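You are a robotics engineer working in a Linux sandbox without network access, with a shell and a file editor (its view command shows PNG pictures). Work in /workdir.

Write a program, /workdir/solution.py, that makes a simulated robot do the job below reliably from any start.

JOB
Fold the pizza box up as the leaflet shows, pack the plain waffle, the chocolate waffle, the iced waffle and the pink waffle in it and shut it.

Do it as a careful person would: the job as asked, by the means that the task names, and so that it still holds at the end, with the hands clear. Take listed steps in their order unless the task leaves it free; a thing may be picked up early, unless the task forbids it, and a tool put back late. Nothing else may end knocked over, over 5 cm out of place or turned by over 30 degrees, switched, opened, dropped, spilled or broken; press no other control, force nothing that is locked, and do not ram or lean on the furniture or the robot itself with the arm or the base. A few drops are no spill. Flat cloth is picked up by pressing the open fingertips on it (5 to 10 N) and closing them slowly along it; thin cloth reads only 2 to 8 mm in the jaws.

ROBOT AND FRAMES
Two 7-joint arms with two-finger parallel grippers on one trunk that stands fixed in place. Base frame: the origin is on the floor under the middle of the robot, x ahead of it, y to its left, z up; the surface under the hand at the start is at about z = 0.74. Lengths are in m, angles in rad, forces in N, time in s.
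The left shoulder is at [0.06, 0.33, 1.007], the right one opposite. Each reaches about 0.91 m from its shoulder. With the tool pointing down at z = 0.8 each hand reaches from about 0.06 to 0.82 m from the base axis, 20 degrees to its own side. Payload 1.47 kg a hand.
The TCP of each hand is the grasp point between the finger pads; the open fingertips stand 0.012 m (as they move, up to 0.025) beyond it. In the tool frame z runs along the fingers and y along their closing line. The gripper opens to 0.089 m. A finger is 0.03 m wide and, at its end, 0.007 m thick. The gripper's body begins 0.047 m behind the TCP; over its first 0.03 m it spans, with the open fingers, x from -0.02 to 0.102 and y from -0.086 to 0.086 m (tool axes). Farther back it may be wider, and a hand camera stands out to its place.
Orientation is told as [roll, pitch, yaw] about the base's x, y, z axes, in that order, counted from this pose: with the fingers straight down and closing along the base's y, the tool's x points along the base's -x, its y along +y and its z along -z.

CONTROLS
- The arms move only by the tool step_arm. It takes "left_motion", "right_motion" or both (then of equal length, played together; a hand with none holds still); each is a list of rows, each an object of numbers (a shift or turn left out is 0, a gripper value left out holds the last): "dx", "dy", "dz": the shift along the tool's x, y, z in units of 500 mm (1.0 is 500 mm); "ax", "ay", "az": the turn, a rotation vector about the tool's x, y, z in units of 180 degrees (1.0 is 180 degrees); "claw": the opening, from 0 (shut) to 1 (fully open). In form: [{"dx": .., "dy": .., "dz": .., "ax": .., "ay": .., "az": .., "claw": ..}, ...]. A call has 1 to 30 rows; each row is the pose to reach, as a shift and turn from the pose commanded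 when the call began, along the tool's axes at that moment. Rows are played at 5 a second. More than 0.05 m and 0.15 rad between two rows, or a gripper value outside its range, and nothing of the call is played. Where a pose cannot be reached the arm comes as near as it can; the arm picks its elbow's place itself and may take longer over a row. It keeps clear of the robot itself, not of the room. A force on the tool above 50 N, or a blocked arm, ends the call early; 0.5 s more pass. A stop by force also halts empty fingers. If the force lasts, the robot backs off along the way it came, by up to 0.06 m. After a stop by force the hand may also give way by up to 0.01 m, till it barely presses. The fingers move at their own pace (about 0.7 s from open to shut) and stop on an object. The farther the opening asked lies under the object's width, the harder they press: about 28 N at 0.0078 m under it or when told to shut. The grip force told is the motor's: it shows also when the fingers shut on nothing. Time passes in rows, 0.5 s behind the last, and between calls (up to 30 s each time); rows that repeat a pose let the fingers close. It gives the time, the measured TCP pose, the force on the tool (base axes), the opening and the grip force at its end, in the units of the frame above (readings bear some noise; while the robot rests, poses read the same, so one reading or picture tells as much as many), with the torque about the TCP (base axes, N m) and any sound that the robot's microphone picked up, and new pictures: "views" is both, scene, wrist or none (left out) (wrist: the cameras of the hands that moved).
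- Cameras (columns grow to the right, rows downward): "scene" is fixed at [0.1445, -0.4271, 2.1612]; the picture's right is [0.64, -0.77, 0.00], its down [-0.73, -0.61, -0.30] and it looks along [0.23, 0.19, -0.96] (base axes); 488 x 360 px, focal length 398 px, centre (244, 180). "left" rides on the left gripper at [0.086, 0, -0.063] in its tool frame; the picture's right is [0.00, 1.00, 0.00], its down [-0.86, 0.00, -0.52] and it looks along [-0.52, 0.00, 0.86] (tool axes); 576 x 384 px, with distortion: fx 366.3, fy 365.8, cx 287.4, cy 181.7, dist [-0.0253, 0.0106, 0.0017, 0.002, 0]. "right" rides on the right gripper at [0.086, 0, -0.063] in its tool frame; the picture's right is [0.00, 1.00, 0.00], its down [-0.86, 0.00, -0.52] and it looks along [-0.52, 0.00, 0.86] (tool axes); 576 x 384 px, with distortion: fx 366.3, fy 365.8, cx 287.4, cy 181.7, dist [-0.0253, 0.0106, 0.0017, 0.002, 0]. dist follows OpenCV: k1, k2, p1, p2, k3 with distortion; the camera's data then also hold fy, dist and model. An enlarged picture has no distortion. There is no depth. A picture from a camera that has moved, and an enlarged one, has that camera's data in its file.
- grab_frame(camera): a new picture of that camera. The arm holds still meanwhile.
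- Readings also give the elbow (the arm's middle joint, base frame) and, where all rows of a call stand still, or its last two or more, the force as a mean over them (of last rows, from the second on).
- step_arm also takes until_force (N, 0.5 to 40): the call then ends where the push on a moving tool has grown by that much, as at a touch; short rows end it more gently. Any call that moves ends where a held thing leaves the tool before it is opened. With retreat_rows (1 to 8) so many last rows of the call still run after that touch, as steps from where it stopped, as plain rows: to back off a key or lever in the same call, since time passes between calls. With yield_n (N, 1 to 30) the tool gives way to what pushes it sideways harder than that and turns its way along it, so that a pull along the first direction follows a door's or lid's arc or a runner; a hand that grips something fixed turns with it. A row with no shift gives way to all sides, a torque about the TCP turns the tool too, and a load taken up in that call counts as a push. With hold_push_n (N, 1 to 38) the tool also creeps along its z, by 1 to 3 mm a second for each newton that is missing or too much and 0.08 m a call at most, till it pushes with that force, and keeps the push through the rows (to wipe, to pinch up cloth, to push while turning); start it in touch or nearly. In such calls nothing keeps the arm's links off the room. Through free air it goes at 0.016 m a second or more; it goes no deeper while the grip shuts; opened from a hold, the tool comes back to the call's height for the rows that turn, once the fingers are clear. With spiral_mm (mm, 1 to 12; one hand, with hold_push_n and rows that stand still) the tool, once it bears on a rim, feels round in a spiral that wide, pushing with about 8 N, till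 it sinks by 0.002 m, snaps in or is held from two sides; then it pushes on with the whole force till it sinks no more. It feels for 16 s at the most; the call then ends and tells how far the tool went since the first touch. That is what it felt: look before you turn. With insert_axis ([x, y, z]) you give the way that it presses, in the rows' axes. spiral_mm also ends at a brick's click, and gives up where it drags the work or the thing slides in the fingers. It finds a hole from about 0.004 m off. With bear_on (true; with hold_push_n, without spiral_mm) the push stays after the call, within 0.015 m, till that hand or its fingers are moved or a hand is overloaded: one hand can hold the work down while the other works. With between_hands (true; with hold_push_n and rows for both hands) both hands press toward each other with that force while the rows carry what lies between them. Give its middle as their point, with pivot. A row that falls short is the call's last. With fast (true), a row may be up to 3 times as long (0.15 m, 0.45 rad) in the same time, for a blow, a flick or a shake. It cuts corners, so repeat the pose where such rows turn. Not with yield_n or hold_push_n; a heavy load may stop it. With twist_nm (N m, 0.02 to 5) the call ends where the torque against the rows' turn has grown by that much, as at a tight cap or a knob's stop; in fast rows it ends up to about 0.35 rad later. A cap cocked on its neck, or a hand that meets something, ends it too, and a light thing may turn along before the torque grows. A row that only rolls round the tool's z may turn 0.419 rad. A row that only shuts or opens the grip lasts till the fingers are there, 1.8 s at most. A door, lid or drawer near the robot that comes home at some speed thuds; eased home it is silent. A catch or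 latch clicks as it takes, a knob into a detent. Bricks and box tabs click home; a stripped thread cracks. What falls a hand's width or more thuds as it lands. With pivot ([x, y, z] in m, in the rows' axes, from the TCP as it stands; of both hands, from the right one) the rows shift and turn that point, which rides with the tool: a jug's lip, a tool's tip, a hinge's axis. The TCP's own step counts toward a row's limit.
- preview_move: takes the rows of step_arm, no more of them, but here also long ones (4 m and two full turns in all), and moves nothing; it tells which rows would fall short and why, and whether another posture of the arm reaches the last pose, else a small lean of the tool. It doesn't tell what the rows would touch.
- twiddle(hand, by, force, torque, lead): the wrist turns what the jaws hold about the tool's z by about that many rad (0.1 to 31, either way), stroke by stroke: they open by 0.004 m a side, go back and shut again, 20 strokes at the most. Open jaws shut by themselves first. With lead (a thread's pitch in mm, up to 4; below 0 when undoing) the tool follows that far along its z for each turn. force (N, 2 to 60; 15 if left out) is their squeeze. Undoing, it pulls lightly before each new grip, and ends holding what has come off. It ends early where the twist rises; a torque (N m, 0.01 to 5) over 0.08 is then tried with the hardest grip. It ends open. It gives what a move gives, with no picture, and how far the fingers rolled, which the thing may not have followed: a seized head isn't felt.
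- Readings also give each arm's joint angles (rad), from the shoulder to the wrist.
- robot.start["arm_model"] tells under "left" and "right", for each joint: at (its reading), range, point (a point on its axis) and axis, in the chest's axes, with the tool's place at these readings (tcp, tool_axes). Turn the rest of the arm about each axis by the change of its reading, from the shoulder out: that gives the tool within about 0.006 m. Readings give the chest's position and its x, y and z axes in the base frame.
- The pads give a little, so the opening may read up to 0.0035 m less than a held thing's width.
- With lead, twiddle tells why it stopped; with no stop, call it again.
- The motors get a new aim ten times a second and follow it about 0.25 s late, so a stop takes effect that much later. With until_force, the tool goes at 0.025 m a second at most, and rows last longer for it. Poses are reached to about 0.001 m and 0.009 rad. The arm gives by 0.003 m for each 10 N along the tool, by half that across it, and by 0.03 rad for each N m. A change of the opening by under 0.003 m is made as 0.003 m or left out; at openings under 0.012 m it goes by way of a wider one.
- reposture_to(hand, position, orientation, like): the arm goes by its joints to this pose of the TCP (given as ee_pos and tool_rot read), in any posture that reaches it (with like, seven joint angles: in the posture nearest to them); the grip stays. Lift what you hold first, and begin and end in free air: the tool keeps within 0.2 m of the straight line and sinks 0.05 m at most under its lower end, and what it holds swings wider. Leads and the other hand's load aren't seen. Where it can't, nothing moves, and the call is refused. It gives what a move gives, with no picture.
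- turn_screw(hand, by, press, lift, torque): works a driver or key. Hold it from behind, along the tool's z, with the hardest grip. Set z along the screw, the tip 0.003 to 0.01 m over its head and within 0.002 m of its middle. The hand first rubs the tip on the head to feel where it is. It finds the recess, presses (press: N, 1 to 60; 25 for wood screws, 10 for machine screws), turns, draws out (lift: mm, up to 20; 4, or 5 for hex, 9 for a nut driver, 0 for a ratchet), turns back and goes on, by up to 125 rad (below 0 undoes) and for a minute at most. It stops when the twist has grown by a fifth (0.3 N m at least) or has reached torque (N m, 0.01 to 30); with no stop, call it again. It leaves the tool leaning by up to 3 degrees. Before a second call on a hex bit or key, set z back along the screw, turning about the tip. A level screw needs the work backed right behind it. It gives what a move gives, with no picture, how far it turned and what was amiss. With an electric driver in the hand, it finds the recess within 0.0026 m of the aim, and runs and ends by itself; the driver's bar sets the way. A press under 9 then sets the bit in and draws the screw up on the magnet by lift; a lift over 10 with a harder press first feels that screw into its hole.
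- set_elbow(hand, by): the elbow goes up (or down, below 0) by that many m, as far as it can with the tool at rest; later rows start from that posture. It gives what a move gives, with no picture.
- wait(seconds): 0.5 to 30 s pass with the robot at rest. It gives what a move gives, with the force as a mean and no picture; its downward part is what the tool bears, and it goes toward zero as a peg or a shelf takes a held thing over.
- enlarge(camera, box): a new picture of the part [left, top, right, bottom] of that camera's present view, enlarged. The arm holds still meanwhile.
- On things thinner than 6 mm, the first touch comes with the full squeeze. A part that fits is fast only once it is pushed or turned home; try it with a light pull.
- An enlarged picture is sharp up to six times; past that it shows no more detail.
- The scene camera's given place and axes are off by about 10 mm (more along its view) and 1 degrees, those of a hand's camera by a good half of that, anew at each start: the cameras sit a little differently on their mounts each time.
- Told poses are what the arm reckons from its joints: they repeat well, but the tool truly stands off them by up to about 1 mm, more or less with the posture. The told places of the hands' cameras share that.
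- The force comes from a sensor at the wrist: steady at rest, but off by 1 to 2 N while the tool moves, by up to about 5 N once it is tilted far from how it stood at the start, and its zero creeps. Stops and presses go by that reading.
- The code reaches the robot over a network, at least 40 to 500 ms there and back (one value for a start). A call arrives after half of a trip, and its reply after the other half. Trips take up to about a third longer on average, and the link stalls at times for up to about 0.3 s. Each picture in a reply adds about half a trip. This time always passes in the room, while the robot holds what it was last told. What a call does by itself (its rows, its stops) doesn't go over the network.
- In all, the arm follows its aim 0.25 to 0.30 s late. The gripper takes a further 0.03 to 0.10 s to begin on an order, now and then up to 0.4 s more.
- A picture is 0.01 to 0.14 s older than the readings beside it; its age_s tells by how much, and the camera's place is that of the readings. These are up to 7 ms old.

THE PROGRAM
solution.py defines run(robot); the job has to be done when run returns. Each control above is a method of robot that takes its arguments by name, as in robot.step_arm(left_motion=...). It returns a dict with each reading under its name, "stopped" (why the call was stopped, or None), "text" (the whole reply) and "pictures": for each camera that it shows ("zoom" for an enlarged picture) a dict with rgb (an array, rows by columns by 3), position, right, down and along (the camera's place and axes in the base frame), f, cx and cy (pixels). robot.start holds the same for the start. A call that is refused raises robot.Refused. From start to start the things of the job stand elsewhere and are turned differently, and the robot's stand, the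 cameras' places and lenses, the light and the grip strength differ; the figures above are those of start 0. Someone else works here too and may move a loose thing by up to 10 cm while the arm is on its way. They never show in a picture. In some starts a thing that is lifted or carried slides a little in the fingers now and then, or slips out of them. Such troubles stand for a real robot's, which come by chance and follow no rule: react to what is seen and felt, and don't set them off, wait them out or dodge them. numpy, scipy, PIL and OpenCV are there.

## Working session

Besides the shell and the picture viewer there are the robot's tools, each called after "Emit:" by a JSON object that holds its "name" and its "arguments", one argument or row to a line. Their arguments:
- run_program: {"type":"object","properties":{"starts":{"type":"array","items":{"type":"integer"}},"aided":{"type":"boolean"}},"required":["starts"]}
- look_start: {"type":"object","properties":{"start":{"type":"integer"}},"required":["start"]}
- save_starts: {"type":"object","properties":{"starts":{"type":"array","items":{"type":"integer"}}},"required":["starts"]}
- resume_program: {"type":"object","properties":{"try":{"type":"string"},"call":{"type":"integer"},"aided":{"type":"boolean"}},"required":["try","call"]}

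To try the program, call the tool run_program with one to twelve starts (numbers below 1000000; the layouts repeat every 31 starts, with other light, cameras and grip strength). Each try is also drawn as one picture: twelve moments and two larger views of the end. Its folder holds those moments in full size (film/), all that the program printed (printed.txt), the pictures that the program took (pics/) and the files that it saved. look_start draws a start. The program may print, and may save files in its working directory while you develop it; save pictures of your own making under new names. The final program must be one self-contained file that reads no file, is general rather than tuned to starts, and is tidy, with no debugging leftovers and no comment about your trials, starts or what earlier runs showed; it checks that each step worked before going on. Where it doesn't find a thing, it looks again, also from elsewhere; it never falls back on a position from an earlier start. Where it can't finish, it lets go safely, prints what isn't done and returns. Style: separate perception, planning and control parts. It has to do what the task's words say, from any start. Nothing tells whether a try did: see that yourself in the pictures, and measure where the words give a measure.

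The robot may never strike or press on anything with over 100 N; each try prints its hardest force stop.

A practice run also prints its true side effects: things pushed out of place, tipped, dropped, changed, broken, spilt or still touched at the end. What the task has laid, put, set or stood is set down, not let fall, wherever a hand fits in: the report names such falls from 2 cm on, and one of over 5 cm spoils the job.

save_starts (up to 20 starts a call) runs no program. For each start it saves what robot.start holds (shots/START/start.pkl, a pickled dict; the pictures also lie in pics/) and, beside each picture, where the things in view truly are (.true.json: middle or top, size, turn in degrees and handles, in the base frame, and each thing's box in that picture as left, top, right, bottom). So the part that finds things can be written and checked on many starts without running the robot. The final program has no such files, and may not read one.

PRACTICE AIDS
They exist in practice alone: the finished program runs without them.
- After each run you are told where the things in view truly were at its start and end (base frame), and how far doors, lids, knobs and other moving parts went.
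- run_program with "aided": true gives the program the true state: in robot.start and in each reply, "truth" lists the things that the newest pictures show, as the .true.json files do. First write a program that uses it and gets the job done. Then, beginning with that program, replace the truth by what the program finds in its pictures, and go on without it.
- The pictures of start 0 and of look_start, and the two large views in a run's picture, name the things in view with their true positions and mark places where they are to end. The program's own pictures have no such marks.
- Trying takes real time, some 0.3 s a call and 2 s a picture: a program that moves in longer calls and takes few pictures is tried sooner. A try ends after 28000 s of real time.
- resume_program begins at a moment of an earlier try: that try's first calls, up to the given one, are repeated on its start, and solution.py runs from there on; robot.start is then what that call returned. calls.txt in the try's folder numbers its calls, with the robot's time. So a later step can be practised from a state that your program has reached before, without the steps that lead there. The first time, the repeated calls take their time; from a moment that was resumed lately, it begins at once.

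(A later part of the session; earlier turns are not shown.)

```bash
cd /workdir; sed -n 300,562p src/d_planning.py
```

```text
        strokes.append(stroke([on_flap(0, 0, 44, lean=0), on_flap(0, 0, 49, lean=0), on_flap(0, 0, 49, 70, lean=0)]))
        return Step("back wall", "right", grip, strokes, {"flap": 47, "back wall": 4})
    strokes += [stroke([on_flap(wall, 0) for wall in (75, 60, 45, 35)], 25), stroke([on_flap(35, 0, 44), on_flap(35, 0, 49), on_flap(35, 0, 49, 60)])]
    return Step("lid", "right", grip, strokes, {"back wall": 28})


def shut_step(lid_rest, sideways):
    """The right hand pushes the lid over, against the left as a stop; the left then tucks the flap in."""
    def tilted(lean, camera_side):
        return turn_by(-V * sideways) @ leaning(lean, V, camera_side)

    def pusher(point, lean, force=ZERO):
        return Way(point, leaning(lean, V, U), vec(0, -TIP_HALF_THICKNESS, TIP), force=force)

    def over(lid, radius):
        return pusher(lid_point(91, lid, radius, 1.5), -45, vec(0, *(1.5 * heading(180 - lid))))

    def stop(v, height=42):
        return Way(vec(0, v, height), leaning(42, V, U), vec(0, TIP_HALF_THICKNESS, TIP))

    def tucking(ajar, radius, press=0):
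        return Way(lid_point(90, 90 - ajar, radius, -20), tilted(21 - ajar, U), vec(0, -30, fingertip(60)), 60, vec(0, *(press * heading(ajar))))

    def pressing(ajar, press=0):
        return Way(lid_point(90, 90 - ajar, 160, 1.5), tilted(-8 - ajar, U), vec(0, 34, fingertip(60)), 60, UP * press)

    def backed(ways, step):
        return Stroke({"left": ways, "right": [behind.but(force=-0.8 * way.force * (1, 1, 0)) for way in ways]}, step)

    outside = lid_point(lid_rest, 0, LID_LENGTH, 0) - 30 * V
    behind = pusher(vec(0, -HALF_LENGTH - CARD / 2, 35), -50)
    return Step("shut", "right", None, [
        Stroke({"left": [stop(115, 110), stop(115), stop(109)]}, 20),
        Stroke({"right": [pusher(outside + UP * 70, -20), pusher(outside, -30), pusher(outside - UP * 35, -45)]}, 30),
        Stroke({"right": [pusher(lid_point(lid_rest - 6, 0, 182, 1.5), -45)] + [pusher(lid_point(wall, lid, 180, 1.5), -45) for wall, lid in (
            (lid_rest + 5, 3), (50, 4), (65, 6), (80, 8)) if wall > lid_rest]}, 12),
        Stroke({"right": [over(12, 170), over(25, 140), over(35, 110), over(45, 90), over(52, 75), over(58, 70)]}, 10),
        Stroke({"left": [stop(140), stop(150, 200)]}, 40),
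        Stroke({"left": [tucking(45, 235).lifted(30), tucking(45, 235)]}, 40),
        Stroke({"left": [tucking(35, 232), tucking(25, 232)]}, 12),
        Stroke({"right": [pusher(vec(0, v, z), -50) for v, z in ((-100, 100), (-135, 60), (-125, 35))] + [behind]}, 15),
        backed([tucking(15, 232)], 12),
        backed([tucking(14, 215, 1), tucking(14, 206, 4), tucking(14, 200, 6), tucking(11, 200, 6), tucking(8, 200, 5), tucking(8, 212)], 3),
        backed([pressing(8), pressing(4, 1), pressing(0, 2)], 5),
        backed([pressing(0).lifted(60)], 12),
        Stroke({"right": [behind.shifted(-30 * V), behind.shifted(vec(0, -70, 110))]}, 30)],
        {"lid": 92, "back wall": 89, "flap": 88})


def grasp(floor, lean, flip, endwise=False):
    """The jaws round a waffle, in its own frame; the hand leans away from its camera."""
    camera_side, width = (flip * U, WAFFLE_LENGTH) if endwise else (flip * V, WAFFLE_WIDTH)
    slant = np.sin(np.radians(lean))
    return Way(camera_side * 18 * slant + UP * (floor + 3 + TIP_HALF_WIDTH * slant), leaning(lean, -camera_side, camera_side),
               vec(0, 0, fingertip(width - 4)), width)


def slots(turn):
    """Four places for waffles in the box; the two that are far from the left shoulder come first."""
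    return [Frame(0, -2, turn).place(Frame(u, v, 0)) for v in (-44, 44) for u in (36.5, -36.5)]


def packing_step(turn, lean):
    ways = [slot.carry(grasp(CARD, min(lean, 10) if i > 1 else lean, -1)).shifted(-UP * TABLE_Z) for i, slot in enumerate(slots(turn))]
    return Step("packing", "left", None, [Stroke({"left": ways}, 30)], {})


# Each stage lists the forms in which it can be done, the best first.
FOLDING = [*([side_step(which, lean) for lean in (36, 30)] for which in SIGN),
           *([ear_step(which, "front", lean) for lean in (0, 12)] for which in SIGN),
           [front_step()],
           *([ear_step(which, "back", 0)] for which in SIGN),
           [flap_step(lean) for lean in (26, 35, 45, 52)],
           [lid_step(True)],
           *([wing_step(which, lean) for lean in (36, 45, 52)] for which in SIGN),
           [lid_step(False)]]
PACKING = [packing_step(turn, lean) for lean in (0, 10, 20) for turn in (0, 90)]
SHUTTING = [shut_step(28, sideways) for sideways in (0, 10)]
TUCKING_FROM = 5
LID_STATES = [{"back wall": wall, "lid": lid, "flap": flap} for wall, lid, flap in (
    (89, 91, 88), (28, 0, 47), (88, 84, 75), (88, 84, 30), (86, 74, 47), (84, 60, 47), (80, 42, 47), (70, 20, 47), (50, 5, 47), (15, 0, 47))]


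# The right hand's holds for sliding the box: its fingertips pressed on the flat blank, or its jaws on the near side wall.
PRESSED_HOLDS = [Way(vec(0, -10, CARD), leaning(lean, -U, U), vec(-np.sign(lean) * TIP_HALF_WIDTH, 0, fingertip(FULL_GAP)), FULL_GAP, UP * 20)
                 for lean in (0, 18, -18)]
PINCHED_HOLDS = [Way(vec(-HALF_WIDTH - 1, -25, 28), leaning(lean, -V, side * V), TIP_MIDDLE) for lean in (0, 20) for side in (1, -1)]


class Stands:
    """Many frames at once, in which the box could stand."""

    def __init__(self, frames):
        self.frames = frames
        self.origins = np.array([frame.origin for frame in frames])[:, None]
        self.axes = np.array([frame.axes.T for frame in frames])

    def outer(self, points):
        return np.asarray(points) @ self.axes + self.origins

    def spare_reach(self, hand, ways):
        return spare_reach(hand, self.outer([way.tcp for way in ways]), np.array([way.axes[:, 2] for way in ways]) @ self.axes).min(axis=1)


def rim_points(folds):
    return np.concatenate([np.linspace(start, end, 8) for polygon in faces(folds)[::2] for start, end in zip(polygon, np.roll(polygon, 1, axis=0))])


def lowest_points(points):
    """The lowest point in each small column, leaving out those over the middle of the box."""
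    points = points[(np.abs(points[:, 0]) > 90) | (points[:, 1] > 95) | (points[:, 1] < -340)]
    points = points[np.argsort(points[:, 2])]
    return points[np.unique(np.round(points[:, :2] / 15), axis=0, return_index=True)[1]]


class Arranger:
    """Chooses the form of each step and where the box should stand for it, with as few drags as will do."""
    DRAG_COST = 2.0

    def __init__(self, room, stages):
        self.room, self.stages = room, stages
        self.folds = list(itertools.accumulate((forms[0].result for forms in stages), lambda a, b: {**a, **b}, initial={}))
        near = TABLE_GRID.points()[room.within_table > 0][:, 0].min()
        self.stands = Stands([Frame(*values) for values in itertools.product(
            np.arange(near + 85, near + 330, 16), np.arange(-420, 180, 20), np.arange(-35, 36, 7))])
        self.prospects = self._prospects(self.stands, 0)

    def margins(self, step, folds, stands):
        """By how much the step keeps within reach, clear of the room and on the table, at each stand."""
        ways = {hand: [way for stroke in step.strokes for way in stroke.ways.get(hand, ())] for hand in HANDS}
        ways[OTHER[step.worker]] += [step.grip] if step.grip else []
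        every = ways["left"] + ways["right"]
        swept = lowest_points(np.concatenate([rim_points(folds)] + [hand_points(way, 200) for way in every]))
        borne = [ZERO, -95 * V, step.grip.point if step.grip else ZERO]
        edges = [ZERO] + [way.point for way in every if way.point[2] < 1 and way.force[:2].any()]
        return np.min([stands.spare_reach(hand, ways[hand]) - 10 for hand in HANDS if ways[hand]] + [
            self.room.clearance(stands.outer(swept)).min(axis=1),
            (TABLE_GRID.lookup(self.room.within_table, stands.outer(borne)) - (75, 35, 25)).min(axis=1),
            np.abs(TABLE_GRID.lookup(self.room.within_table, stands.outer(edges)) - 6).min(axis=1) * 4 - 42], axis=0)

    def _costs(self, stage, stands):
        margins = np.array([self.margins(step, self.folds[stage], stands) for step in self.stages[stage]])
        costs = np.clip(15 - margins, 0, None) / 10 + 2 * np.clip(2 - margins, 0, None) + 0.3 * np.arange(len(margins))[:, None]
        step = self.stages[stage][0]
        if step.grip:
            reach = np.linalg.norm((stands.outer([step.grip.point])[:, 0] - SHOULDER[OTHER[step.worker]])[:, :2], axis=1)
            costs += np.clip(reach - step.grip_reach, 0, None) / 15
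        return costs

    def _prospects(self, stands, first, known=None):
        """For each stage, the least cost of it and all later ones if the box stands so when it begins."""
        prospects = {len(self.stages): np.zeros(len(stands.frames))}
        for stage in reversed(range(first, len(self.stages))):
            elsewhere = (known or prospects)[stage + 1].min() + self.DRAG_COST
            prospects[stage] = self._costs(stage, stands).min(axis=0) + np.minimum(prospects[stage + 1], elsewhere)
        return prospects

    def form(self, stage, frame):
        return self.stages[stage][int(np.argmin(self._costs(stage, Stands([frame]))))]

    def drag(self, stage, frame, folds, leave):
        """A hold and the frames through which to slide the box to a better stand, or None if it stands well enough.

        With `leave`, the box is to go some way off in any case. Pressed fingertips can't turn the flat blank, so that is only shifted.
        """
        staying = self._prospects(Stands([frame]), stage, self.prospects)[stage][0] + 12 * leave
        apart = np.array([frame.apart(goal) for goal in self.stands.frames])
        flat = not any(folds.values())
        costs = self.prospects[stage] + apart @ (0.003, 0.01) + (3 * self.DRAG_COST + 1000 * (apart[:, 1] > 3.6) if flat else self.DRAG_COST)
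        costs += 1000 * leave * (apart[:, 0] < 35)
        outline = lowest_points(rim_points(folds))
        for i in np.argsort(costs)[:400]:
            if costs[i] >= staying:
                break
            goal = replace(self.stands.frames[i], turn=frame.turn) if flat else self.stands.frames[i]
            path = Stands([frame.toward(goal, share) for share in np.linspace(0, 1, 9)])
            clearances = self.room.clearance(path.outer(outline)).min(axis=1)
            holds = [hold for hold in (PRESSED_HOLDS if flat else PINCHED_HOLDS) if path.spare_reach("right", [hold]).min() > 12
                     and all(abs(lean_and_roll("right", stand.carry(hold))[1]) < 125 for stand in (frame, goal))]
            if holds and clearances.min() >= min(clearances[0], clearances[-1], 0) - 3:
                return holds[0], path.frames
        return None


@dataclass(frozen=True)
class Carry:
    """How to take a waffle (see grasp), and where to set it down."""
    lean: float
    flip: int
    endwise: bool
    goal: Waffle


class Packer:
    """Chooses how the left hand takes each waffle and where it puts it."""
    APPROACH, RELEASE = 14.0, 6.0

    def __init__(self, room, box, waffles):
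        self.room, self.box, self.waffles = room, box, waffles

    def headroom(self, points, name):
        """How far the points keep from the box's walls, its lid and the other waffles."""
        blocks = [(self.box.place(Frame(u, v, 0)), half) for u, v, half in (
            (101.5, 0, (2, 107, 50)), (-101.5, 0, (2, 107, 50)), (0, 103, (102, 5, 51)), (0, -104, (102, 2, 50)), (0, -250, (102, 110, 150)))]
        blocks += [(waffle.frame, (WAFFLE_WIDTH / 2, WAFFLE_LENGTH / 2, waffle.floor + WAFFLE_HEIGHT))
                   for other, waffle in self.waffles.items() if other != name]
        return min((np.abs(frame.inner(points)) - half).max(axis=1).min() for frame, half in blocks)

    def strain(self, name, waffle, lean, flip, endwise, spread):
        """The cost of that grasp at that place, with the jaws `spread` wider; infinite where it can't be done."""
        way = waffle.frame.carry(grasp(waffle.floor, lean, flip, endwise))
        reach = min(spare_reach("left", way.tcp + UP * height, way.axes[:, 2]) for height in (0, 80))
        roll = abs(lean_and_roll("left", way)[1])
        if reach < 4 or roll > 125:
            return np.inf
        points = hand_points(way.but(gap=min(way.gap + spread, FULL_GAP)), 13)
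        points = points[points[:, 2] < TABLE_Z + 260]
        room = min(self.headroom(points, name), (TABLE_GRID.lookup(self.room.from_stand, points) + 0.45 * (points[:, 2] - TABLE_Z)).min() - 10)
        return lean / 30 + max(0, roll - 90) / 30 + max(0, 15 - reach) / 10 + max(0, 2 - room) ** 2 if room > -2.5 else np.inf

    def takes(self, name, leans, endwise):
        """The ways in which that waffle can be taken: (cost, lean, flip)."""
        options = [(self.strain(name, self.waffles[name], lean, flip, endwise, self.APPROACH), lean, flip) for lean in leans for flip in (1, -1)]
        return sorted(option for option in options if option[0] < np.inf)

    def free_slots(self, names, turn):
        """As many slots as there are names, the farthest from all other waffles."""
        others = [waffle.frame for name, waffle in self.waffles.items() if name not in names]
        frames = [self.box.place(slot) for slot in slots(turn)]
        return sorted(frames, key=lambda frame: -min([frame.apart(other)[0] for other in others], default=0))[:len(names)]

    def plan(self, names, turn):
        """The cost of packing these waffles and the carry for the first, with the free slots shared out best among them."""
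        goals, leans = [Waffle(frame, CARD) for frame in self.free_slots(names, turn)], (0, 10, 20, 30)
        puts = [{lean: self.strain(names[0], goal, lean, -1, False, self.RELEASE) for lean in leans} for goal in goals]
        table = []
        for name in names:
            takes = self.takes(name, leans, False)
            table.append([min([(cost + put[lean], Carry(lean, flip, False, goal)) for cost, lean, flip in takes]
                              + [(min(20 + min(put.values()), 100), None)], key=lambda option: option[0]) for goal, put in zip(goals, puts)])
        order = min(itertools.permutations(range(len(goals))), key=lambda order: sum(row[i][0] for row, i in zip(table, order)))
        return min(sum(row[i][0] for row, i in zip(table, order)), 1000), table[0][order[0]][1]

    def relay(self, name):
        """A carry to a free spot on the table, from where the waffle can be taken in any way."""
        takes = sorted((cost + 2 * endwise, lean, flip, endwise) for endwise in (False, True)
                       for cost, lean, flip in self.takes(name, (0, 10, 20, 30, 38, 45), endwise))
        if not takes:
            raise Trouble(f"the hand can't get at the {name} waffle")
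        _, lean, flip, endwise = takes[0]
        room, start = self.room, self.waffles[name].frame.origin
        spots = TABLE_GRID.points()[::6, ::6][np.minimum.reduce([room.within_table, room.from_board, room.from_stand])[::6, ::6] > 65]
        for spot in sorted(spots, key=lambda spot: np.linalg.norm(spot - start)):
            outward = spot - SHOULDER["left"]
            if not 300 < np.linalg.norm(outward[:2]) < 660 or self.headroom(spot[None], name) < 90 or np.abs(self.box.inner(spot)).max() < 110:
                continue
            goal = Waffle(Frame(*spot[:2], angle_of(outward) + (180 if endwise else 90)), 0.0)
            if (self.strain(name, goal, lean, -1, endwise, self.APPROACH) < np.inf
                    and min(self.strain(name, goal, 0, flip, False, self.APPROACH) for flip in (1, -1)) < 1):
                return Carry(lean, flip, endwise, goal)
        raise Trouble(f"there is no free spot for the {name} waffle")
```

```bash
cd /workdir; cat src/e_control.py
```

```text
# ========================================================================= control

class Chain:
    """One arm's kinematics (m, rad), for working out how far it gives under a load."""
    JOINT_GIVE = vec(1.0, 0.86, 1.09, 1.29, 1.7, 1.2, 1.2) * 1e-3
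    GREATEST_GIVE = 33.0

    def __init__(self, start, hand):
        model = start["arm_model"][hand]
        chest, origin = np.array(start["chest axes"]).T, np.array(start["chest position"])
        self.zero = np.array(model["at"])
        self.lowest, self.highest = np.array(model["range"]).T
        self.points = np.array(model["point"]) @ chest.T + origin
        self.joint_axes = np.array([unit(axis) for axis in model["axis"]]) @ chest.T
        self.tcp = chest @ model["tcp"] + origin
        self.axes = Rotation.from_matrix(chest @ np.array(model["tool_axes"]).T).as_matrix()

    def forward(self, joints):
        """The tool's place and axes, and the Jacobian."""
        turns = Rotation.from_rotvec(self.joint_axes * (joints - self.zero)[:, None]).as_matrix()
        turn, shift = np.eye(3), ZERO
        points, axes = np.empty((7, 3)), np.empty((7, 3))
        for i in range(7):
            points[i], axes[i] = turn @ self.points[i] + shift, turn @ self.joint_axes[i]
            turn = turn @ turns[i]
            shift = points[i] - turn @ self.points[i]
        tcp = turn @ self.tcp + shift
        return tcp, turn @ self.axes, np.vstack([np.cross(axes, tcp - points).T, axes.T])

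    def inverse(self, way, joints, rounds):
        """Joint angles near `joints` that reach the way, and the error that is left."""
        weights = vec(1, 1, 1, 0.3, 0.3, 0.3)
        for _ in range(rounds):
            tcp, axes, jacobian = self.forward(joints)
            error = weights * np.r_[way.tcp / 1000 - tcp, np.radians(turn_of(way.axes @ axes.T))]
            jacobian = jacobian * weights[:, None]
            change = jacobian.T @ np.linalg.solve(jacobian @ jacobian.T + 1e-4 * np.eye(6), error)
            size = np.abs(change).max()
            joints = np.clip(joints + change * min(1, 0.3 / (size + 1e-9)), self.lowest + 0.02, self.highest - 0.02)
            if size < 1e-4:
                break
        return joints, np.linalg.norm(error)

    def easy_posture(self, way):
        """A posture for the way with the elbow up and the wrist far from its stops."""
        seeds = [vec(first, 0.2, third, 1.4, 0, 1.2, last) for last in (-2, 0, 2) for first, third in ((0.5, 0), (0, 0.6))]
        found = [self.inverse(way, seed, 60) for seed in seeds]
        return min(found, key=lambda f: 1000 * f[1] + 0.3 * (abs(f[0][2]) + abs(f[0][4])) + 3 * max(0, abs(f[0][6]) - 2.5))[0]

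    def aim(self, way, joints):
        """What to command so that the tool, bearing the way's force, ends up on the way.

        An aim that lies too far off would count as a blocked arm, so a stretched arm presses a little less.
        """
        if not way.force.any():
            return way.tcp, way.axes
        jacobian = self.forward(self.inverse(way, joints, 6)[0])[2]
        torque = np.cross(way.axes @ way.tip / 1000, way.force)
        give = jacobian @ (self.JOINT_GIVE * (jacobian.T @ np.r_[way.force, torque]))
        along = way.axes[:, 2]
        shift = 1000 * give[:3] + 0.2 * way.force + 0.1 * along * (along @ way.force)
        share = min(1.0, self.GREATEST_GIVE / np.linalg.norm(shift))
        return way.tcp - share * shift, turn_by(-share * np.degrees(give[3:] + 0.029 * torque)) @ way.axes


class Arms:
    """Drives both hands along ways given in the robot's frame."""
    ROWS_A_CALL = 30
    TURN_A_ROW = 7.8
    HIGH = 220.0
    WOUND_UP = (1.7, 1.1, 1.7)

    def __init__(self, robot):
        self.robot = robot
        self.reading = robot.start
        self.heard = ""
        self.chain = {hand: Chain(robot.start, hand) for hand in HANDS}
        self.way = {hand: self.measured(hand) for hand in HANDS}
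        self.sent = {hand: (way.tcp, way.axes) for hand, way in self.way.items()}

    def measured(self, hand):
        axes = Rotation.from_euler("xyz", self.reading[hand + "_tool_rot"]).as_matrix() @ FINGERS_DOWN
        gap = float(np.clip(self.reading[hand + "_opening"] * 1000, 0, FULL_GAP))
        return Way(np.array(self.reading[hand + "_ee_pos"]) * 1000, axes, gap=gap)

    def force(self, hand):
        return np.array(self.reading.get(hand + "_mean force", self.reading[hand + "_ft_force"]))

    def squeeze(self, hand):
        return self.reading[hand + "_grasp_force"]

    def joints(self, hand):
        return np.array(self.reading[hand + "_joint angles"])

    def picture(self, camera):
        return self.robot.grab_frame(camera=camera)["pictures"][camera]

    def wait(self, seconds):
        self.reading = self.robot.wait(seconds=seconds)

    def jump(self, hand, way):
        """Goes by the joints, through free air, into an easy posture."""
        orientation = Rotation.from_matrix(way.axes @ FINGERS_DOWN).as_euler("xyz")
        self.reading = self.robot.reposture_to(hand=hand, position=(way.tcp / 1000).tolist(), orientation=orientation.tolist(),
                                               like=self.chain[hand].easy_posture(way).tolist())
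        if self.reading["stopped"]:
            self._resume_from_here(hand)
            raise Trouble(f"the {hand} arm was stopped on its way")
        self.way[hand] = way.but(gap=self.way[hand].gap)
        self.sent[hand] = way.tcp, way.axes

    def move(self, ways, step=45.0, push=6.0, rest=0, until_force=None):
        """Leads each hand through its list of ways, in rows of at most `step` mm and `push` N.

        With `until_force` it ends at a touch, and tells whether there was one.
        """
        rows = {hand: [] for hand in ways}
        for i in range(max(map(len, ways.values()))):
            legs = {hand: (self.way[hand], route[min(i, len(route) - 1)]) for hand, route in ways.items()}
            count = max(self._row_count(here, goal, step, push) for here, goal in legs.values())
            for hand, (here, goal) in legs.items():
                for k in range(count):
                    way = here.toward(goal, (k + 1) / count)
                    rows[hand].append((*self.chain[hand].aim(way, self.joints(hand)), way.gap))
                self.way[hand] = goal
        rows = {hand: poses + poses[-1:] * rest for hand, poses in rows.items()}
        while any(rows.values()):
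            rows = self._play(rows, until_force)
            if rows is None:
                return True
        return False

    def travel(self, goals, height):
        """Takes hands through free air, at least `height` over the table; an arm that ends high up unwinds its joints."""
        try:
            self.move({hand: route(hand, self.way[hand], goal, height) for hand, goal in goals.items()})
        except Trouble:
            if self.reading["stopped"]:
                raise
            self.move({hand: route(hand, self.way[hand], goal, 0) for hand, goal in goals.items()})
        for hand in goals:
            here, (tcp, axes) = self.measured(hand), self.sent[hand]
            if np.linalg.norm(here.tcp - tcp) > 2 or np.linalg.norm(turn_of(here.axes.T @ axes)) > 1:
                self._resume_from_here(hand)
            if here.tcp[2] > TABLE_Z + self.HIGH and np.any(np.abs(self.joints(hand)[[0, 2, 4]]) > self.WOUND_UP):
                with suppress(self.robot.Refused):
                    self.jump(hand, goals[hand])

    def _row_count(self, here, goal, step, push):
        return int(np.ceil(max(np.linalg.norm(goal.tcp - here.tcp) / step, np.linalg.norm(goal.point - here.about(goal.tip).point) / step,
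                               np.linalg.norm(turn_of(here.axes.T @ goal.axes)) / self.TURN_A_ROW,
                               np.linalg.norm(goal.force - here.force) / push, 0.5) - 1e-6))

    def _play(self, rows, until_force):
        """Plays one call's worth of rows; gives those that are left, or None after a wanted touch."""
        now = {hand: poses[:self.ROWS_A_CALL] for hand, poses in rows.items()}
        arguments = {hand + "_motion": [self._row(hand, *pose) for pose in poses] for hand, poses in now.items()}
        if until_force:
            arguments["until_force"] = until_force
        try:
            self.reading = self.robot.step_arm(**arguments)
        except self.robot.Refused as refusal:
            for hand in rows:
                self.way[hand] = Way(*self.sent[hand], gap=self.way[hand].gap)
            raise Trouble(f"a move was refused: {refusal}") from refusal
        text, stopped = self.reading["text"], self.reading["stopped"]
        self.heard += " ".join(line for line in text.splitlines() if line.startswith("heard"))
        shortfalls = np.array(re.findall(r"short by ([\d.]+) m and ([\d.]+) rad", text), float).reshape(-1, 2)
        if not stopped and np.all(shortfalls < (0.004, 0.03)):
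            self.sent.update({hand: poses[-1][:2] for hand, poses in now.items()})
            return {hand: poses[self.ROWS_A_CALL:] for hand, poses in rows.items()}
        if stopped and "left the tool" in text:
            return self._rest_of(rows)
        for hand in rows:
            self._resume_from_here(hand)
        if stopped and until_force:
            return None
        raise Trouble(f"a move fell short: {stopped or 'out of reach'}")

    def _row(self, hand, tcp, axes, gap):
        start, start_axes = self.sent[hand]
        values = np.r_[start_axes.T @ (tcp - start) / 500, turn_of(start_axes.T @ axes) / 180, np.clip(gap / FULL_GAP, 0, 1)]
        return dict(zip(("dx", "dy", "dz", "ax", "ay", "az", "claw"), values.tolist()))

    def _rest_of(self, rows):
        """The rows that a call had not yet played when something slid off a finger."""
        reached = 0
        for hand, poses in rows.items():
            here = self.measured(hand)
            self.sent[hand] = here.tcp, here.axes
            misses = [np.linalg.norm(tcp - here.tcp) + 3 * np.linalg.norm(turn_of(axes.T @ here.axes))
                      for tcp, axes, _ in poses[:self.ROWS_A_CALL]]
            reached = max(reached, int(np.argmin(misses)))
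        return {hand: poses[reached:] for hand, poses in rows.items()}

    def _resume_from_here(self, hand):
        here = self.measured(hand)
        self.way[hand] = here.but(gap=self.way[hand].gap)
        self.sent[hand] = here.tcp, here.axes
```

```bash
cd /workdir; cat src/f_job.py; cat src/x_debug.py
```

```text
# ============================================================================= job

class Job:
    """Folds, packs and shuts the box, looking before and after every step."""
    ATTEMPTS = 5
    BRACE = 0.65
    HOVER = 70.0
    CARRY = 58.0
    SHUT, AJAR = 3.5, 35.0

    def __init__(self, robot):
        self.arms = Arms(robot)
        self.mounts = {camera: np.zeros(6) for camera in (*HANDS, "scene")}
        self.start_views = [View(camera, picture, self.mounts) for camera, picture in robot.start["pictures"].items()]
        self.folds, self.waffles = {}, {}
        self.box = self.room = self.arranger = None
        self.holding = False

    # ---- looking

    def view(self, camera):
        return View(camera, self.arms.picture(camera), self.mounts)

    def travel(self, **goals):
        self.arms.travel(goals, max(polygon[:, 2].max() for polygon in faces(self.folds)) + 60)

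    def survey(self):
        """Finds the blank, calibrates the cameras on it and maps the table."""
        views = self.start_views
        for hand in ("right", "left"):
            self.arms.jump(hand, resting(hand))
        views.append(self.view("scene"))
        for left, right in (((420, 150), (420, -420)), ((720, 150), (720, -330)), ((600, 330), (560, -680))):
            self.travel(left=viewing(vec(480, 200, TABLE_Z + 520), vec(*left, TABLE_Z), U),
                        right=viewing(vec(480, -380, TABLE_Z + 520), vec(*right, TABLE_Z), U))
            views += [self.view(hand) for hand in HANDS]
        views.append(self.view("scene"))
        self.travel(**{hand: resting(hand) for hand in HANDS})
        middle = search_box(views[3:], {}, range(-48, 49, 4))[0].outer(vec(0, -30, 0))
        for hand in HANDS:
            bearing = angle_of(middle - SHOULDER[hand])
            for roll, height in ((-70, 400), (0, 280), (70, 400)):
                with suppress(Trouble):
                    self.travel(**{hand: watching(hand, middle, vec(*heading(bearing + roll), 0), height)})
                views.append(self.view(hand))
            self.travel(**{hand: resting(hand)})
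        views.append(self.view("scene"))
        sighting = fit_box(views, search_box(views[-7:], {}, range(-48, 49, 4))[0], {}, (), tuple(self.mounts), (16, 10, 5, 3, 2))
        if sighting.agreement < 0.4:
            raise Trouble("the blank wasn't found")
        self.box, self.room = sighting.frame, Room(views, sighting)
        self.arranger = Arranger(self.room, [*FOLDING, PACKING, SHUTTING])

    def locate(self, views):
        """Fits the box anew, and searches the table for it if it isn't where it was."""
        sighting = fit_box(views, self.box, self.folds, tuple(self.folds))
        if sighting.agreement < 0.35:
            found = search_box(views + [self.view("scene")], self.folds, self.box.turn + np.arange(-48, 49, 4))[0]
            sighting = max(sighting, fit_box(views, found, self.folds, tuple(self.folds)), key=lambda seen: seen.agreement)
        if sighting.agreement < 0.2:
            raise Trouble("the box isn't to be seen")
        moved = self.box.apart(sighting.frame)[0]
        self.set_box(sighting.frame)
        return moved

    def set_box(self, frame):
        """Notes the box's new place; what lies in it has gone along."""
        self.waffles.update({name: Waffle(frame.place(waffle.frame.within(self.box)), CARD)
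                             for name, waffle in self.waffles.items() if waffle.floor == CARD})
        self.box = frame

    def overlooking(self, hand, v):
        """The hand's camera over the box, on its own side of `v`."""
        return watching(hand, self.box.outer(vec(-10, v + SIDE[hand] * 60, 0)), self.box.axes @ U, aside=self.box.axes @ V * SIDE[hand] * 80)

    # ---- placing and folding the box

    def press(self, hand, grip):
        """Comes down from hovering, feeling for anything in the way, and presses."""
        if self.arms.move({hand: [grip.lifted(7)]}, 10, until_force=4):
            raise Trouble("something is in the way of the hand")
        self.arms.move({hand: [grip.lifted(2), grip]}, 4)

    def release(self, *hands):
        self.arms.move({hand: [self.arms.way[hand].lifted(1), self.arms.way[hand].lifted(7)] for hand in hands}, 5)
        self.arms.move({hand: [self.arms.way[hand].lifted(self.HOVER)] for hand in hands}, 30)

    def slide(self, hold, frames):
        """Slides the box through the frames with the right hand."""
        ways, gap = [frame.carry(hold) for frame in frames], max(hold.gap, 36.0)
        friction = -0.3 * hold.force[2] * unit(ways[-1].point - ways[0].point + UP * 5) * (1, 1, 0)
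        self.travel(left=resting("left"), right=ways[0].lifted(self.HOVER).but(gap=gap))
        self.press("right", ways[0].but(gap=gap))
        self.arms.move({"right": ways[:1]}, rest=2)
        self.arms.move({"right": [way.but(force=way.force + friction) for way in ways[1:]] + ways[-1:]}, 12)
        self.set_box(frames[-1])
        self.arms.move({"right": [ways[-1].but(gap=gap)]}, rest=1)
        self.release("right")
        self.travel(right=self.overlooking("right", 0))
        self.locate([self.view("right")])

    def arrange(self, stage, leave=False):
        """Brings the box to where the coming steps have room; with `leave`, to another such place."""
        for attempt in range(self.ATTEMPTS):
            drag = self.arranger.drag(stage, self.box, self.folds, leave and not attempt)
            if not drag:
                return
            self.slide(*drag)

    def pin_down(self, step):
        """Brings the worker's camera over the box and has the other hand press the box on the table."""
        worker, holder = step.worker, OTHER[step.worker]
        self.travel(**{worker: self.overlooking(worker, step.grip.point[1]), holder: self.box.carry(step.grip).lifted(self.HOVER)})
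        if self.locate([self.view(worker)]) > 12:
            raise Trouble("the box has been moved")
        grip = self.box.carry(step.grip)
        self.press(holder, grip)
        self.locate([self.view(worker)])
        return grip

    def play(self, step, grip=None):
        """Plays a step's strokes; a hand that holds the box braces against the other's push."""
        started = set()
        for stroke in step.strokes:
            ways = {hand: [self.box.carry(way) for way in own] for hand, own in stroke.ways.items()}
            for hand in set(ways) - started:
                self.travel(**{hand: ways[hand][0]})
                started.add(hand)
            pushes = [way.force * (1, 1, 0) for own in ways.values() for way in own]
            if grip:
                ways[OTHER[step.worker]] = [grip.but(force=grip.force - self.BRACE * push) for push in pushes]
            self.arms.move(ways, stroke.step, push=3, rest=int(np.any(pushes)))
            if stroke.feels_push and self.arms.force(step.worker) @ unit(pushes[-1]) < 0.35 * np.linalg.norm(pushes[-1]):
                raise Trouble(f"the {step.name} has slipped off the finger")
            if stroke.feels_card and self.arms.measured(step.worker).gap < CARD / 3:
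                raise Trouble("the flap isn't in the jaws")

    def took(self, step, views):
        """Tells whether the creases now stand as the step should leave them."""
        name, wanted = next(iter(step.result.items()))
        done = {**self.folds, **step.result}
        self.folds, before = done, self.folds
        self.locate(views)
        guesses = [{**done, name: angle} for angle in sorted(range(-45, 136, 5), key=lambda angle: abs(angle - wanted))]
        angle = likeliest(views, [Sighting(self.box, folds) for folds in guesses]).folds[name]
        if step.name == "front wall" and "click" not in self.arms.heard or abs(angle - wanted) > 30:
            self.folds = before
            return False
        return True

    def fold(self, stage):
        for attempt in range(self.ATTEMPTS):
            try:
                self.arrange(stage, leave=attempt == 2)
                step = self.arranger.form(stage, self.box)
                grip = self.pin_down(step)
                self.arms.heard = ""
                self.folds = {**dict.fromkeys(step.result, 0), **self.folds}
                self.play(step, grip)
                self.release(OTHER[step.worker])
                self.travel(**{step.worker: self.overlooking(step.worker, step.grip.point[1])})
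                if self.took(step, [self.view(step.worker)]):
                    return
            except Trouble as trouble:
                self.recover(trouble)
        raise Trouble(f"the {FOLDING[stage][0].name} won't fold")

    def let_go(self):
        """Takes the load off both hands, sets down what they hold, opens them and lifts them clear."""
        with suppress(Trouble):
            if self.holding:
                way = self.arms.way["left"]
                self.arms.move({"left": [way.lifted(TABLE_Z + 3 - way.point[2])]}, 4, until_force=2.5)
        self.holding = False
        for hand in HANDS:
            way = self.arms.way[hand]
            opened = way.lifted(0 if way.gap else 12).but(gap=min(max(way.gap + 10, 30), FULL_GAP))
            with suppress(Trouble):
                if way.point[2] < TABLE_Z + 250:
                    self.arms.move({hand: [way.lifted(0), opened.but(gap=way.gap), opened, opened, opened, opened.lifted(self.HOVER)]}, 15)
        for hand in HANDS:
            try:
                self.travel(**{hand: resting(hand)})
            except Trouble:
                with suppress(Trouble, self.arms.robot.Refused):
                    self.arms.jump(hand, resting(hand))

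    def recover(self, trouble):
        print(f"trying again: {trouble}")
        self.let_go()
        self.travel(right=self.overlooking("right", -30))
        self.locate([self.view("right")])

    # ---- packing and shutting

    def spot(self, name, view, near, reach, floor=None):
        return find_waffle(view, name, near, reach, self.box, floor)

    def find(self, names):
        """Looks for the waffles where they were last seen, then over the board, the box and the table around."""
        board, box = self.room.board.origin, self.box.origin
        missing = list(names)
        last = [self.waffles[name].frame.origin for name in names[:1] if name in self.waffles]
        for point in last + [board, box, (board + box) / 2, board - U * 200, board + V * 150, board + U * 120, box + V * 200]:
            top = unit((point - SHOULDER["left"]) * (1, 1, 0))
            self.travel(left=watching("left", point - top * 30, top, 330, gap=FULL_GAP))
            view = self.view("left")
            seen = {name: self.spot(name, view, point, 220) for name in missing}
            self.waffles.update({name: waffle for name, waffle in seen.items() if waffle})
            missing = [name for name in missing if not seen[name]]
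            if not missing:
                return
        raise Trouble(f"the {missing[0]} waffle isn't to be seen")

    def take(self, name, carry):
        """Grips the waffle softly and lifts it; gives the way in which it was gripped."""
        waffle = self.waffles[name]
        grip = grasp(waffle.floor, carry.lean, carry.flip, carry.endwise)
        opened = grip.but(gap=min(grip.gap + Packer.APPROACH, FULL_GAP))
        self.travel(left=waffle.frame.carry(opened).lifted(self.HOVER).but(gap=FULL_GAP))
        seen = self.spot(name, self.view("left"), waffle.frame.origin, 30, waffle.floor)
        if not seen or seen.frame.apart(waffle.frame)[0] > 12 or abs(wrap(seen.frame.turn - waffle.frame.turn, 180)) > 12:
            raise Trouble(f"the {name} waffle has been moved")
        frame = replace(seen.frame, turn=waffle.frame.turn + wrap(seen.frame.turn - waffle.frame.turn, 180))
        self.arms.move({"left": [frame.carry(opened).lifted(28)]}, 20)
        if self.arms.move({"left": [frame.carry(opened)]}, 4, until_force=3):
            raise Trouble(f"a finger met something beside the {name} waffle")
        for squeeze in (5, 8.2):
            held = frame.carry(grip).but(gap=grip.gap - squeeze)
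            self.arms.move({"left": [held]}, rest=2)
            if self.arms.squeeze("left") > 1.5:
                break
        self.holding = True
        self.arms.move({"left": [held.lifted(10), held.lifted(self.CARRY - waffle.floor)]}, 12)
        self.check_held(name)
        return held

    def check_held(self, name):
        if self.arms.squeeze("left") < 0.5:
            self.holding = False
            raise Trouble(f"the {name} waffle isn't in the fingers")

    def bring(self, name, carry, gap):
        """Carries the waffle over its goal; gives the way that sets it down there, however it sits in the fingers."""
        goal = carry.goal
        for _ in range(self.ATTEMPTS):
            way = goal.frame.carry(grasp(goal.floor, carry.lean, -1, carry.endwise)).but(gap=gap)
            self.arms.travel({"left": way.lifted(self.CARRY - goal.floor)}, 0)
            self.check_held(name)
            slot = goal.frame.within(self.box)
            if self.locate([self.view("right")]) < 6 or goal.floor != CARD:
                break
            goal = Waffle(self.box.place(slot), CARD)
        held = self.spot(name, self.view("left"), goal.frame.origin, 30, self.CARRY)
        along = unit(way.axes[:, 0] * (1, 1, 0))
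        return way.shifted(along * (along @ (goal.frame.origin - held.frame.origin))) if held else way

    def set_down(self, name, way, width):
        """Lowers the waffle till it is borne, and lets it go."""
        touched = self.arms.move({"left": [way.lifted(-1)]}, 4, until_force=2.5)
        self.check_held(name)
        if touched and self.arms.way["left"].about(way.tip).point[2] > way.point[2] + 14:
            self.arms.move({"left": [way.lifted(self.CARRY)]}, 10)
            return False
        opened = self.arms.way["left"].but(gap=min(width + Packer.RELEASE, FULL_GAP))
        self.arms.move({"left": [opened]}, rest=2)
        self.holding = False
        self.arms.move({"left": [opened.lifted(25), opened.lifted(self.HOVER)]}, 10)
        return True

    def carry_over(self, name, carry):
        """Takes the waffle to the carry's goal, or back to where it was if something is in the way there."""
        width = WAFFLE_LENGTH if carry.endwise else WAFFLE_WIDTH
        held = self.take(name, carry)
        if not self.set_down(name, self.bring(name, carry, held.gap), width):
            self.arms.travel({"left": held.lifted(self.CARRY)}, 0)
            self.set_down(name, held, width)
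            raise Trouble(f"the {name} waffle met something on its way down")
        self.waffles[name] = carry.goal

    def is_packed(self, name):
        corners = self.waffles[name].frame.outer(rectangle(WAFFLE_WIDTH, WAFFLE_LENGTH))
        return np.abs(self.box.inner(corners) - (0, -2, 0)).max() < 90

    def pack_next(self, waiting, turn):
        """Packs the first of the waiting waffles, or brings it to where it can be taken better."""
        self.arrange(len(FOLDING))
        self.travel(right=self.overlooking("right", -110))
        packer = Packer(self.room, self.box, self.waffles)
        self.carry_over(waiting[0], packer.plan(waiting, turn)[1] or packer.relay(waiting[0]))

    def pack(self):
        self.arrange(len(FOLDING))
        self.travel(right=self.overlooking("right", -110))
        self.locate([self.view("right")])
        self.find(WAFFLES)
        turn = min((0, 90), key=lambda turn: Packer(self.room, self.box, self.waffles).plan(WAFFLES, turn)[0])
        for _ in range(self.ATTEMPTS * len(WAFFLES)):
            waiting = [name for name in WAFFLES if not self.is_packed(name)]
            if not waiting:
                return
            try:
                self.pack_next(waiting, turn)
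                self.find(waiting[:1] + [name for name in WAFFLES if name not in waiting])
            except Trouble as trouble:
                self.recover(trouble)
                self.find(WAFFLES)
        raise Trouble("not all the waffles are packed")

    def lid_opening(self):
        """How far the lid stands open, as seen from both hands."""
        self.travel(left=self.overlooking("left", 0), right=self.overlooking("right", -110))
        views = [self.view(hand) for hand in HANDS]
        sightings = [fit_box(views, self.box, {**self.folds, **state}, tuple(state)) for state in LID_STATES]
        seen = likeliest(views, sightings)
        self.set_box(seen.frame)
        self.folds = seen.folds
        return 180 - seen.folds["back wall"] - seen.folds["lid"]

    def shut(self):
        stage = len(FOLDING) + 1
        self.arrange(stage)
        for _ in range(self.ATTEMPTS):
            try:
                opening = self.lid_opening()
                if opening < self.SHUT and self.folds["flap"] > 60:
                    return
                step = self.arranger.form(stage, self.box)
                if opening < self.AJAR:
                    step = replace(step, strokes=step.strokes[TUCKING_FROM:])
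                self.travel(left=self.box.carry(step.strokes[0].ways["left"][0]))
                if self.locate([self.view("right")]) > 12:
                    raise Trouble("the box has been moved")
                self.play(step)
            except Trouble as trouble:
                print(f"trying again: {trouble}")
                self.let_go()
        raise Trouble("the lid won't shut")


def run(robot):
    job = Job(robot)
    try:
        job.survey()
        for stage in range(len(FOLDING)):
            job.fold(stage)
        job.pack()
        job.shut()
    except Trouble as trouble:
        print(f"not done: {trouble}")
    job.let_go()


import pickle as _pickle, traceback as _tb, glob as _glob, os as _os, time as _time
_log = open('log.txt', 'w'); _print = print
def log(*a):
    _print(*a, file=_log); _log.flush()
def print(*a):
    _print(*a); log('!!', *a)
np.set_printoptions(precision=1, suppress=True, linewidth=200)
SHORT = {'left side': 'fS', 'right side': 'nS', 'left front ear': 'fF', 'right front ear': 'nF', 'left back ear': 'fB', 'right back ear': 'nB', 'front wall': 'FW', 'wall top': 'WT', 'inner wall': 'IW', 'back wall': 'BW', 'lid': 'LID', 'left lid wing': 'fW', 'right lid wing': 'nW', 'lid flap': 'FL'}
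_jl = open('joints.txt', 'w')
def print_joints(n, name, r):
    if 'left_joint angles' in r and name != 'grab_frame':
        _print(n, name, round(r['time_s']), *[f"| {np.round(np.array(r[h + '_ee_pos']) * 1000).astype(int).tolist()} {np.round(r[h + '_joint angles'], 1).tolist()} gap {r[h + '_opening'] * 1000:.1f} sq {r[h + '_grasp_force']} F {np.round(r[h + '_ft_force']).astype(int).tolist()}" for h in HANDS], file=_jl); _jl.flush()
    if name == 'reposture_to' and n > 2: log(f'   #{n} jump')
class Spy:
    def __init__(s, robot, n=0): s.robot, s.start, s.Refused, s.n, s.t, s.truth, s.last = robot, robot.start, robot.Refused, n, 0, {}, {}; s.fresh = set()
    def __getattr__(s, name):
        def call(**kw):
            s.n += 1
            r = getattr(s.robot, name)(**kw); s.t = r.get('time_s', s.t); s.last = r
            s.truth.update({t['name']: t for t in r.get('truth') or []}); s.fresh = {t['name'] for t in r.get('truth') or []}
            print_joints(s.n, name, r)
            for line in r['text'].splitlines():
                if re.search('reach|leant|heard|left the tool|stopp|blocked|slid|slip', line) and not ('until_force' in kw and 'reach' not in line and 'leant' not in line): log(f'   #{s.n} note:', line[:200])
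            return r
        return call
    def angles(s):
        return ' '.join(f'{v}={s.truth["pizza box " + k]["now"]:.0f}' for k, v in SHORT.items() if 'pizza box ' + k in s.fresh and abs(s.truth['pizza box ' + k]['now']) > 1.5
                        and not (v in ('fS', 'nS', 'fF', 'nF', 'fB', 'nB', 'FW', 'WT', 'IW') and abs(s.truth['pizza box ' + k]['now'] - 89.5) < 4.6))
    def frame(s, name='pizza box'):
        if name not in s.truth: return None
        b = s.truth[name]; return Frame(b['centre'][0] * 1000, b['centre'][1] * 1000, wrap(b['yaw'] - 180 * (name == 'pizza box')))
def _v(f): return vec(f.x, f.y, f.turn)
def _err(f, t, period=360): return '' if t is None else np.r_[t.inner(f.origin)[:2], wrap(f.turn - t.turn, period)]
_fit = fit_box
def fit_box(views, *a, **k):
    s = _fit(views, *a, **k)
    log(f'  #{SPY.n} fit', '+'.join(v.camera for v in views[:2]), _v(s.frame), f'agr {s.agreement:.2f} err', _err(s.frame, SPY.frame()), *([np.array([s.folds[k] for k in ('back wall', 'lid', 'flap')])] if 'lid' in s.folds else [])); return s
_Job = Job
class Job(_Job):
    def save(s, tag):
        log(f'== {tag} call {SPY.n} t={SPY.t:.0f}', SPY.angles())
        if s.room: _pickle.dump(dict(tag=tag, n=SPY.n, mounts=s.mounts, folds=s.folds, box=_v(s.box), room={k: v for k, v in s.room.__dict__.items() if k != 'board'}, board=_v(s.room.board),
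                          waffles={n: (_v(w.frame), w.floor) for n, w in s.waffles.items()}, way={h: w.__dict__ for h, w in s.arms.way.items()}, sent=s.arms.sent, pos=s.arms.reading['left_ee_pos'] + s.arms.reading['right_ee_pos']), open(f'state_{tag}.pkl', 'wb'))
    def fold(s, stage): s.save(stage); _Job.fold(s, stage)
    def pack(s): s.save(12); _Job.pack(s)
    def shut(s): s.save(13); _Job.shut(s); s.save(14)
    def took(s, step, views):
        ok = _Job.took(s, step, views); log('  took', step.name, ok, '|', SPY.angles()); return ok
    def lid_opening(s):
        o = _Job.lid_opening(s); log('  opening', round(o, 1), round(s.folds['flap']), SPY.angles()); return o
    def slide(s, hold, frames):
        log('  slide', _v(frames[0]), _v(frames[-1]), 'pinch' if not hold.force.any() else 'press'); _Job.slide(s, hold, frames)
    def press(s, hand, grip):
        _Job.press(s, hand, grip); log(f'  #{SPY.n} press', hand, round(grip.force[2]), s.box.axes.T @ s.arms.force(hand))
    def play(s, step, grip=None):
        move = s.arms.move; stage = [f for f in s.arranger.stages if f[0].name == step.name][0]
        log('  play', step.name, 'form', [x.strokes[-2] is step.strokes[-2] for x in stage].index(True), 'margin', s.arranger.margins(step, s.folds, Stands([s.box])))
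        def spy(ways, *a, **k):
            r = move(ways, *a, **k)
            if k.get('push'):
                if VERBOSE: SPY.grab_frame(camera='scene')
                h = step.worker if step.worker in ways else OTHER[step.worker]; B = s.box.axes.T
                if VERBOSE or step.name == 'shut' or ways[h][-1].force.any(): log(f'    #{SPY.n}', np.round(B @ ways[h][-1].force), np.round(B @ s.arms.force(h)), np.round(B @ s.arms.force(OTHER[h])), _err(SPY.frame(), s.box) if SPY.frame() else '', SPY.angles())
            return r
        s.arms.move = spy
        try: _Job.play(s, step, grip)
        finally: s.arms.move = move
    def spot(s, name, view, near, reach, floor=None):
        w = _Job.spot(s, name, view, near, reach, floor); t = SPY.truth.get(name + ' waffle', {})
        log(f'  #{SPY.n} spot', name, np.round(np.array(SCORES, float) * 100), *([_v(w.frame), w.floor, 'err', _err(w.frame, SPY.frame(name + ' waffle'), 180)] if w else []), t.get('centre'), t.get('tilt')); return w
    def take(s, name, carry):
        log('  take', name, carry.lean, carry.flip, carry.endwise, s.box.inner(carry.goal.frame.origin))
        g = _Job.take(s, name, carry); log('   gap', g.gap, s.arms.reading['left_opening'], s.arms.squeeze('left')); return g
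VERBOSE = False; RESUME = TEST = None; UNTIL = 99
_run = run
def run(robot):
    global SPY
    SPY = Spy(robot)
    try:
        if not RESUME: return _run(SPY)
        st = _pickle.load(open(RESUME, 'rb')); SPY.n = st['n']
        SPY.start = {**_pickle.load(open('/workdir/shots/0/start.pkl', 'rb')), 'pictures': {}}
        job = Job(SPY); job.arms.reading = robot.start
        job.mounts.update(st['mounts']); job.folds = st['folds']; job.box = Frame(*st['box'])
        job.room = Room.__new__(Room); job.room.__dict__.update(st['room']); job.room.board = Frame(*st['board'])
        job.arms.way = {h: Way(**w) for h, w in st['way'].items()}; job.arms.sent = st['sent']
        job.waffles = {n: Waffle(Frame(*f), z) for n, (f, z) in st.get('waffles', {}).items()}
        job.arranger = Arranger(job.room, [*FOLDING, PACKING, SHUTTING])
        if TEST: return TEST(job)
        for stage in range(st['tag'], min(UNTIL + 1, 12)): job.fold(stage)
        if st['tag'] <= 12 <= UNTIL: job.pack()
        if UNTIL >= 13: job.shut()
    except Exception:
        log(_tb.format_exc()[-900:])
    finally:
        log('end', SPY.t, SPY.angles())
```

```bash
cd /workdir; ls runs | tail -12; cat tmp/lib.py; grep -n "near wing" -A12 runs/074_start5/log.txt | head -70 | cut -c1-200
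```

```text
068_start9
069_start21
070_start6
071_start6
072_start6
073_start21
074_start0
074_start21
074_start27
074_start5
074_start6
074_start9
import pickle,glob,json,time,sys
for f in sorted(glob.glob('/workdir/src/[a-f]_*.py')): exec(compile(open(f).read(),f,'exec'))
np.set_printoptions(precision=2,suppress=True,linewidth=200)
def draw(view,s,scale=2,search=3):
    im=cv2.resize(view.rgb[:,:,::-1].astype('u1'),None,fx=scale,fy=scale,interpolation=cv2.INTER_CUBIC)
    for p in faces(s.folds): cv2.polylines(im,[np.round(((view.project(s.frame.outer(p))+.5)*scale-.5)*16).astype('i4')],True,(255,120,0),1,cv2.LINE_AA,4)
    r=Rim(view,s.frame,s.folds,search)
    for t in r.targets: cv2.circle(im,tuple(np.round((t+.5)*scale-.5).astype(int)),1,(0,255,0),-1)
    return im
def load_view(path,mounts):
    p=json.load(open(path+'.json')); p['rgb']=cv2.imread(path+'.png')[:,:,::-1]; return View(path.split('_')[-1],p,mounts)
100:  play near wing form 0 margin [13.]
101-    #219 [-21.  -0.   2.] [-21.  -0.   0.] [11.  2. 23.] [ 0.8  0.1 -0.2] BW=3 FL=48
102-    #220 [-21.  -0.   9.] [-18.  -2.  12.] [12.  2. 22.] [ 0.8  0.1 -0.2] BW=3 nW=50 FL=48
103-    #224 [-4. -0. 31.] [-4. -0. 26.] [ 1.  3. 26.] [ 0.8  0.1 -0.2] BW=3 nW=172 FL=48
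104-  #229 fit right [556.3 -38.    0.2] agr 0.45 err [-0.7  0.   0.2]
105:  took near wing False | BW=3 nW=97 FL=48
106-  #231 fit right [556.2 -38.2   0.2] agr 0.46 err [-0.8 -0.2  0.2]
107-  #233 press left 27 [-0.7  2.  25.6]
108-  #234 fit right [556.7 -38.1   0.1] agr 0.48 err [-0.3 -0.1  0.1]
109:  play near wing form 0 margin [13.]
110-    #237 [-21.  -0.   2.] [-0.  0. -0.] [10.  3. 23.] [ 0.3  0.1 -0.1] BW=3 nW=97 FL=48
111-    #238 [-21.   0.   9.] [-0. -0.  0.] [ 6.  4. 25.] [-1.7 -0.9 -0.1] BW=3 nW=97 FL=48
112-    #242 [-4.  0. 31.] [-6. -0. 29.] [-1.  2. 26.] [-1.7 -0.9 -0.1] BW=3 nW=172 FL=48
113-  #247 fit right [554.5 -38.8   0.1] agr 0.44 err [-0.5  0.2  0.1]
114:  took near wing False | BW=2 nW=101 FL=48
115-  slide [554.5 -38.8   0.1] [573.  20.  -0.] pinch
116-  #250 press right 0 [-0.3 -0.1  0.1]
117-  #257 fit right [572.2  21.2  -0.2] agr 0.69 err [ 0.2  1.2 -0.2]
118-  #259 fit right [571.9  20.3  -0.2] agr 0.49 err [-0.1  0.3 -0.2]
119-  #261 press left 27 [ 0.1  0.7 24.3]
120-  #262 fit right [571.4  20.1  -0.1] agr 0.47 err [-0.6  0.1 -0.1]
121:  play near wing form 0 margin [29.]
122-    #265 [-21.  -0.   2.] [-0. -0. -0.] [ 9.  4. 25.] [-1.4 -0.1  0.1] BW=2 nW=101 FL=48
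123-    #266 [-21.  -0.   9.] [-0. -0. -0.] [ 9.  4. 25.] [-1.4 -0.1  0.1] BW=2 nW=101 FL=48
124-    #270 [-4.  0. 31.] [-6. -1. 28.] [-1.  3. 26.] [-1.4 -0.1  0.1] BW=2 nW=172 FL=48
125-  #275 fit right [570.   19.7  -0. ] agr 0.51 err [-1.  -0.3 -0. ]
126:  took near wing False | BW=2 nW=103 FL=48
127-  #277 fit right [570.6  19.8  -0.1] agr 0.46 err [-0.4 -0.2 -0.1]
128-  #279 press left 27 [-0.5  0.3 24.7]
129-  #280 fit right [570.4  19.8  -0.1] agr 0.51 err [-0.6 -0.2 -0.1]
130:  play near wing form 0 margin [29.]
131-    #283 [-21.   0.   2.] [-1. -0. -0.] [ 9.  3. 24.] [-0.4  0.2  0.1] nW=103 FL=48
132-    #284 [-21.  -0.   9.] [-0. -0. -0.] [ 9.  3. 25.] [-1.4  0.2  0.1] nW=103 FL=48
133-    #288 [-4. -0. 31.] [-7.  0. 29.] [ 1.  1. 25.] [-1.4  0.2  0.1] nW=172 FL=48
134-   #293 jump
135-  #294 fit right [569.   19.5  -0. ] agr 0.39 err [-0.  -0.5 -0. ]
136:  took near wing False | nW=103 FL=48
137-  #296 fit right [568.7  19.4   0. ] agr 0.44 err [-0.3 -0.6  0. ]
138-  #298 press left 27 [ 0.3  0.9 24.8]
139-  #299 fit right [569.1  19.6  -0. ] agr 0.46 err [ 0.1 -0.4 -0. ]
140:  play near wing form 0 margin [25.]
141-    #302 [-21.  -0.   2.] [ 0. -0.  0.] [10.  4. 25.] [-1.1 -0.6  0. ] nW=103 FL=48
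142-    #303 [-21.   0.   9.] [ 0. -0. -0.] [ 9.  4. 25.] [-1.1 -0.6  0. ] nW=103 FL=48
143-    #307 [-4. -0. 31.] [-7. -1. 29.] [ 1.  1. 25.] [-1.1 -0.6  0. ] nW=172 FL=48
144-  #312 fit right [567.4  19.3   0. ] agr 0.35 err [-0.6  0.3  0. ]
145-  #313 fit right [567.4  19.3   0. ] agr 0.35 err [-0.6  0.3  0. ]
146:  took near wing False | nW=104 FL=48
147:!! not done: the near wing won't fold
148-end 779.7 nW=104 FL=48
```

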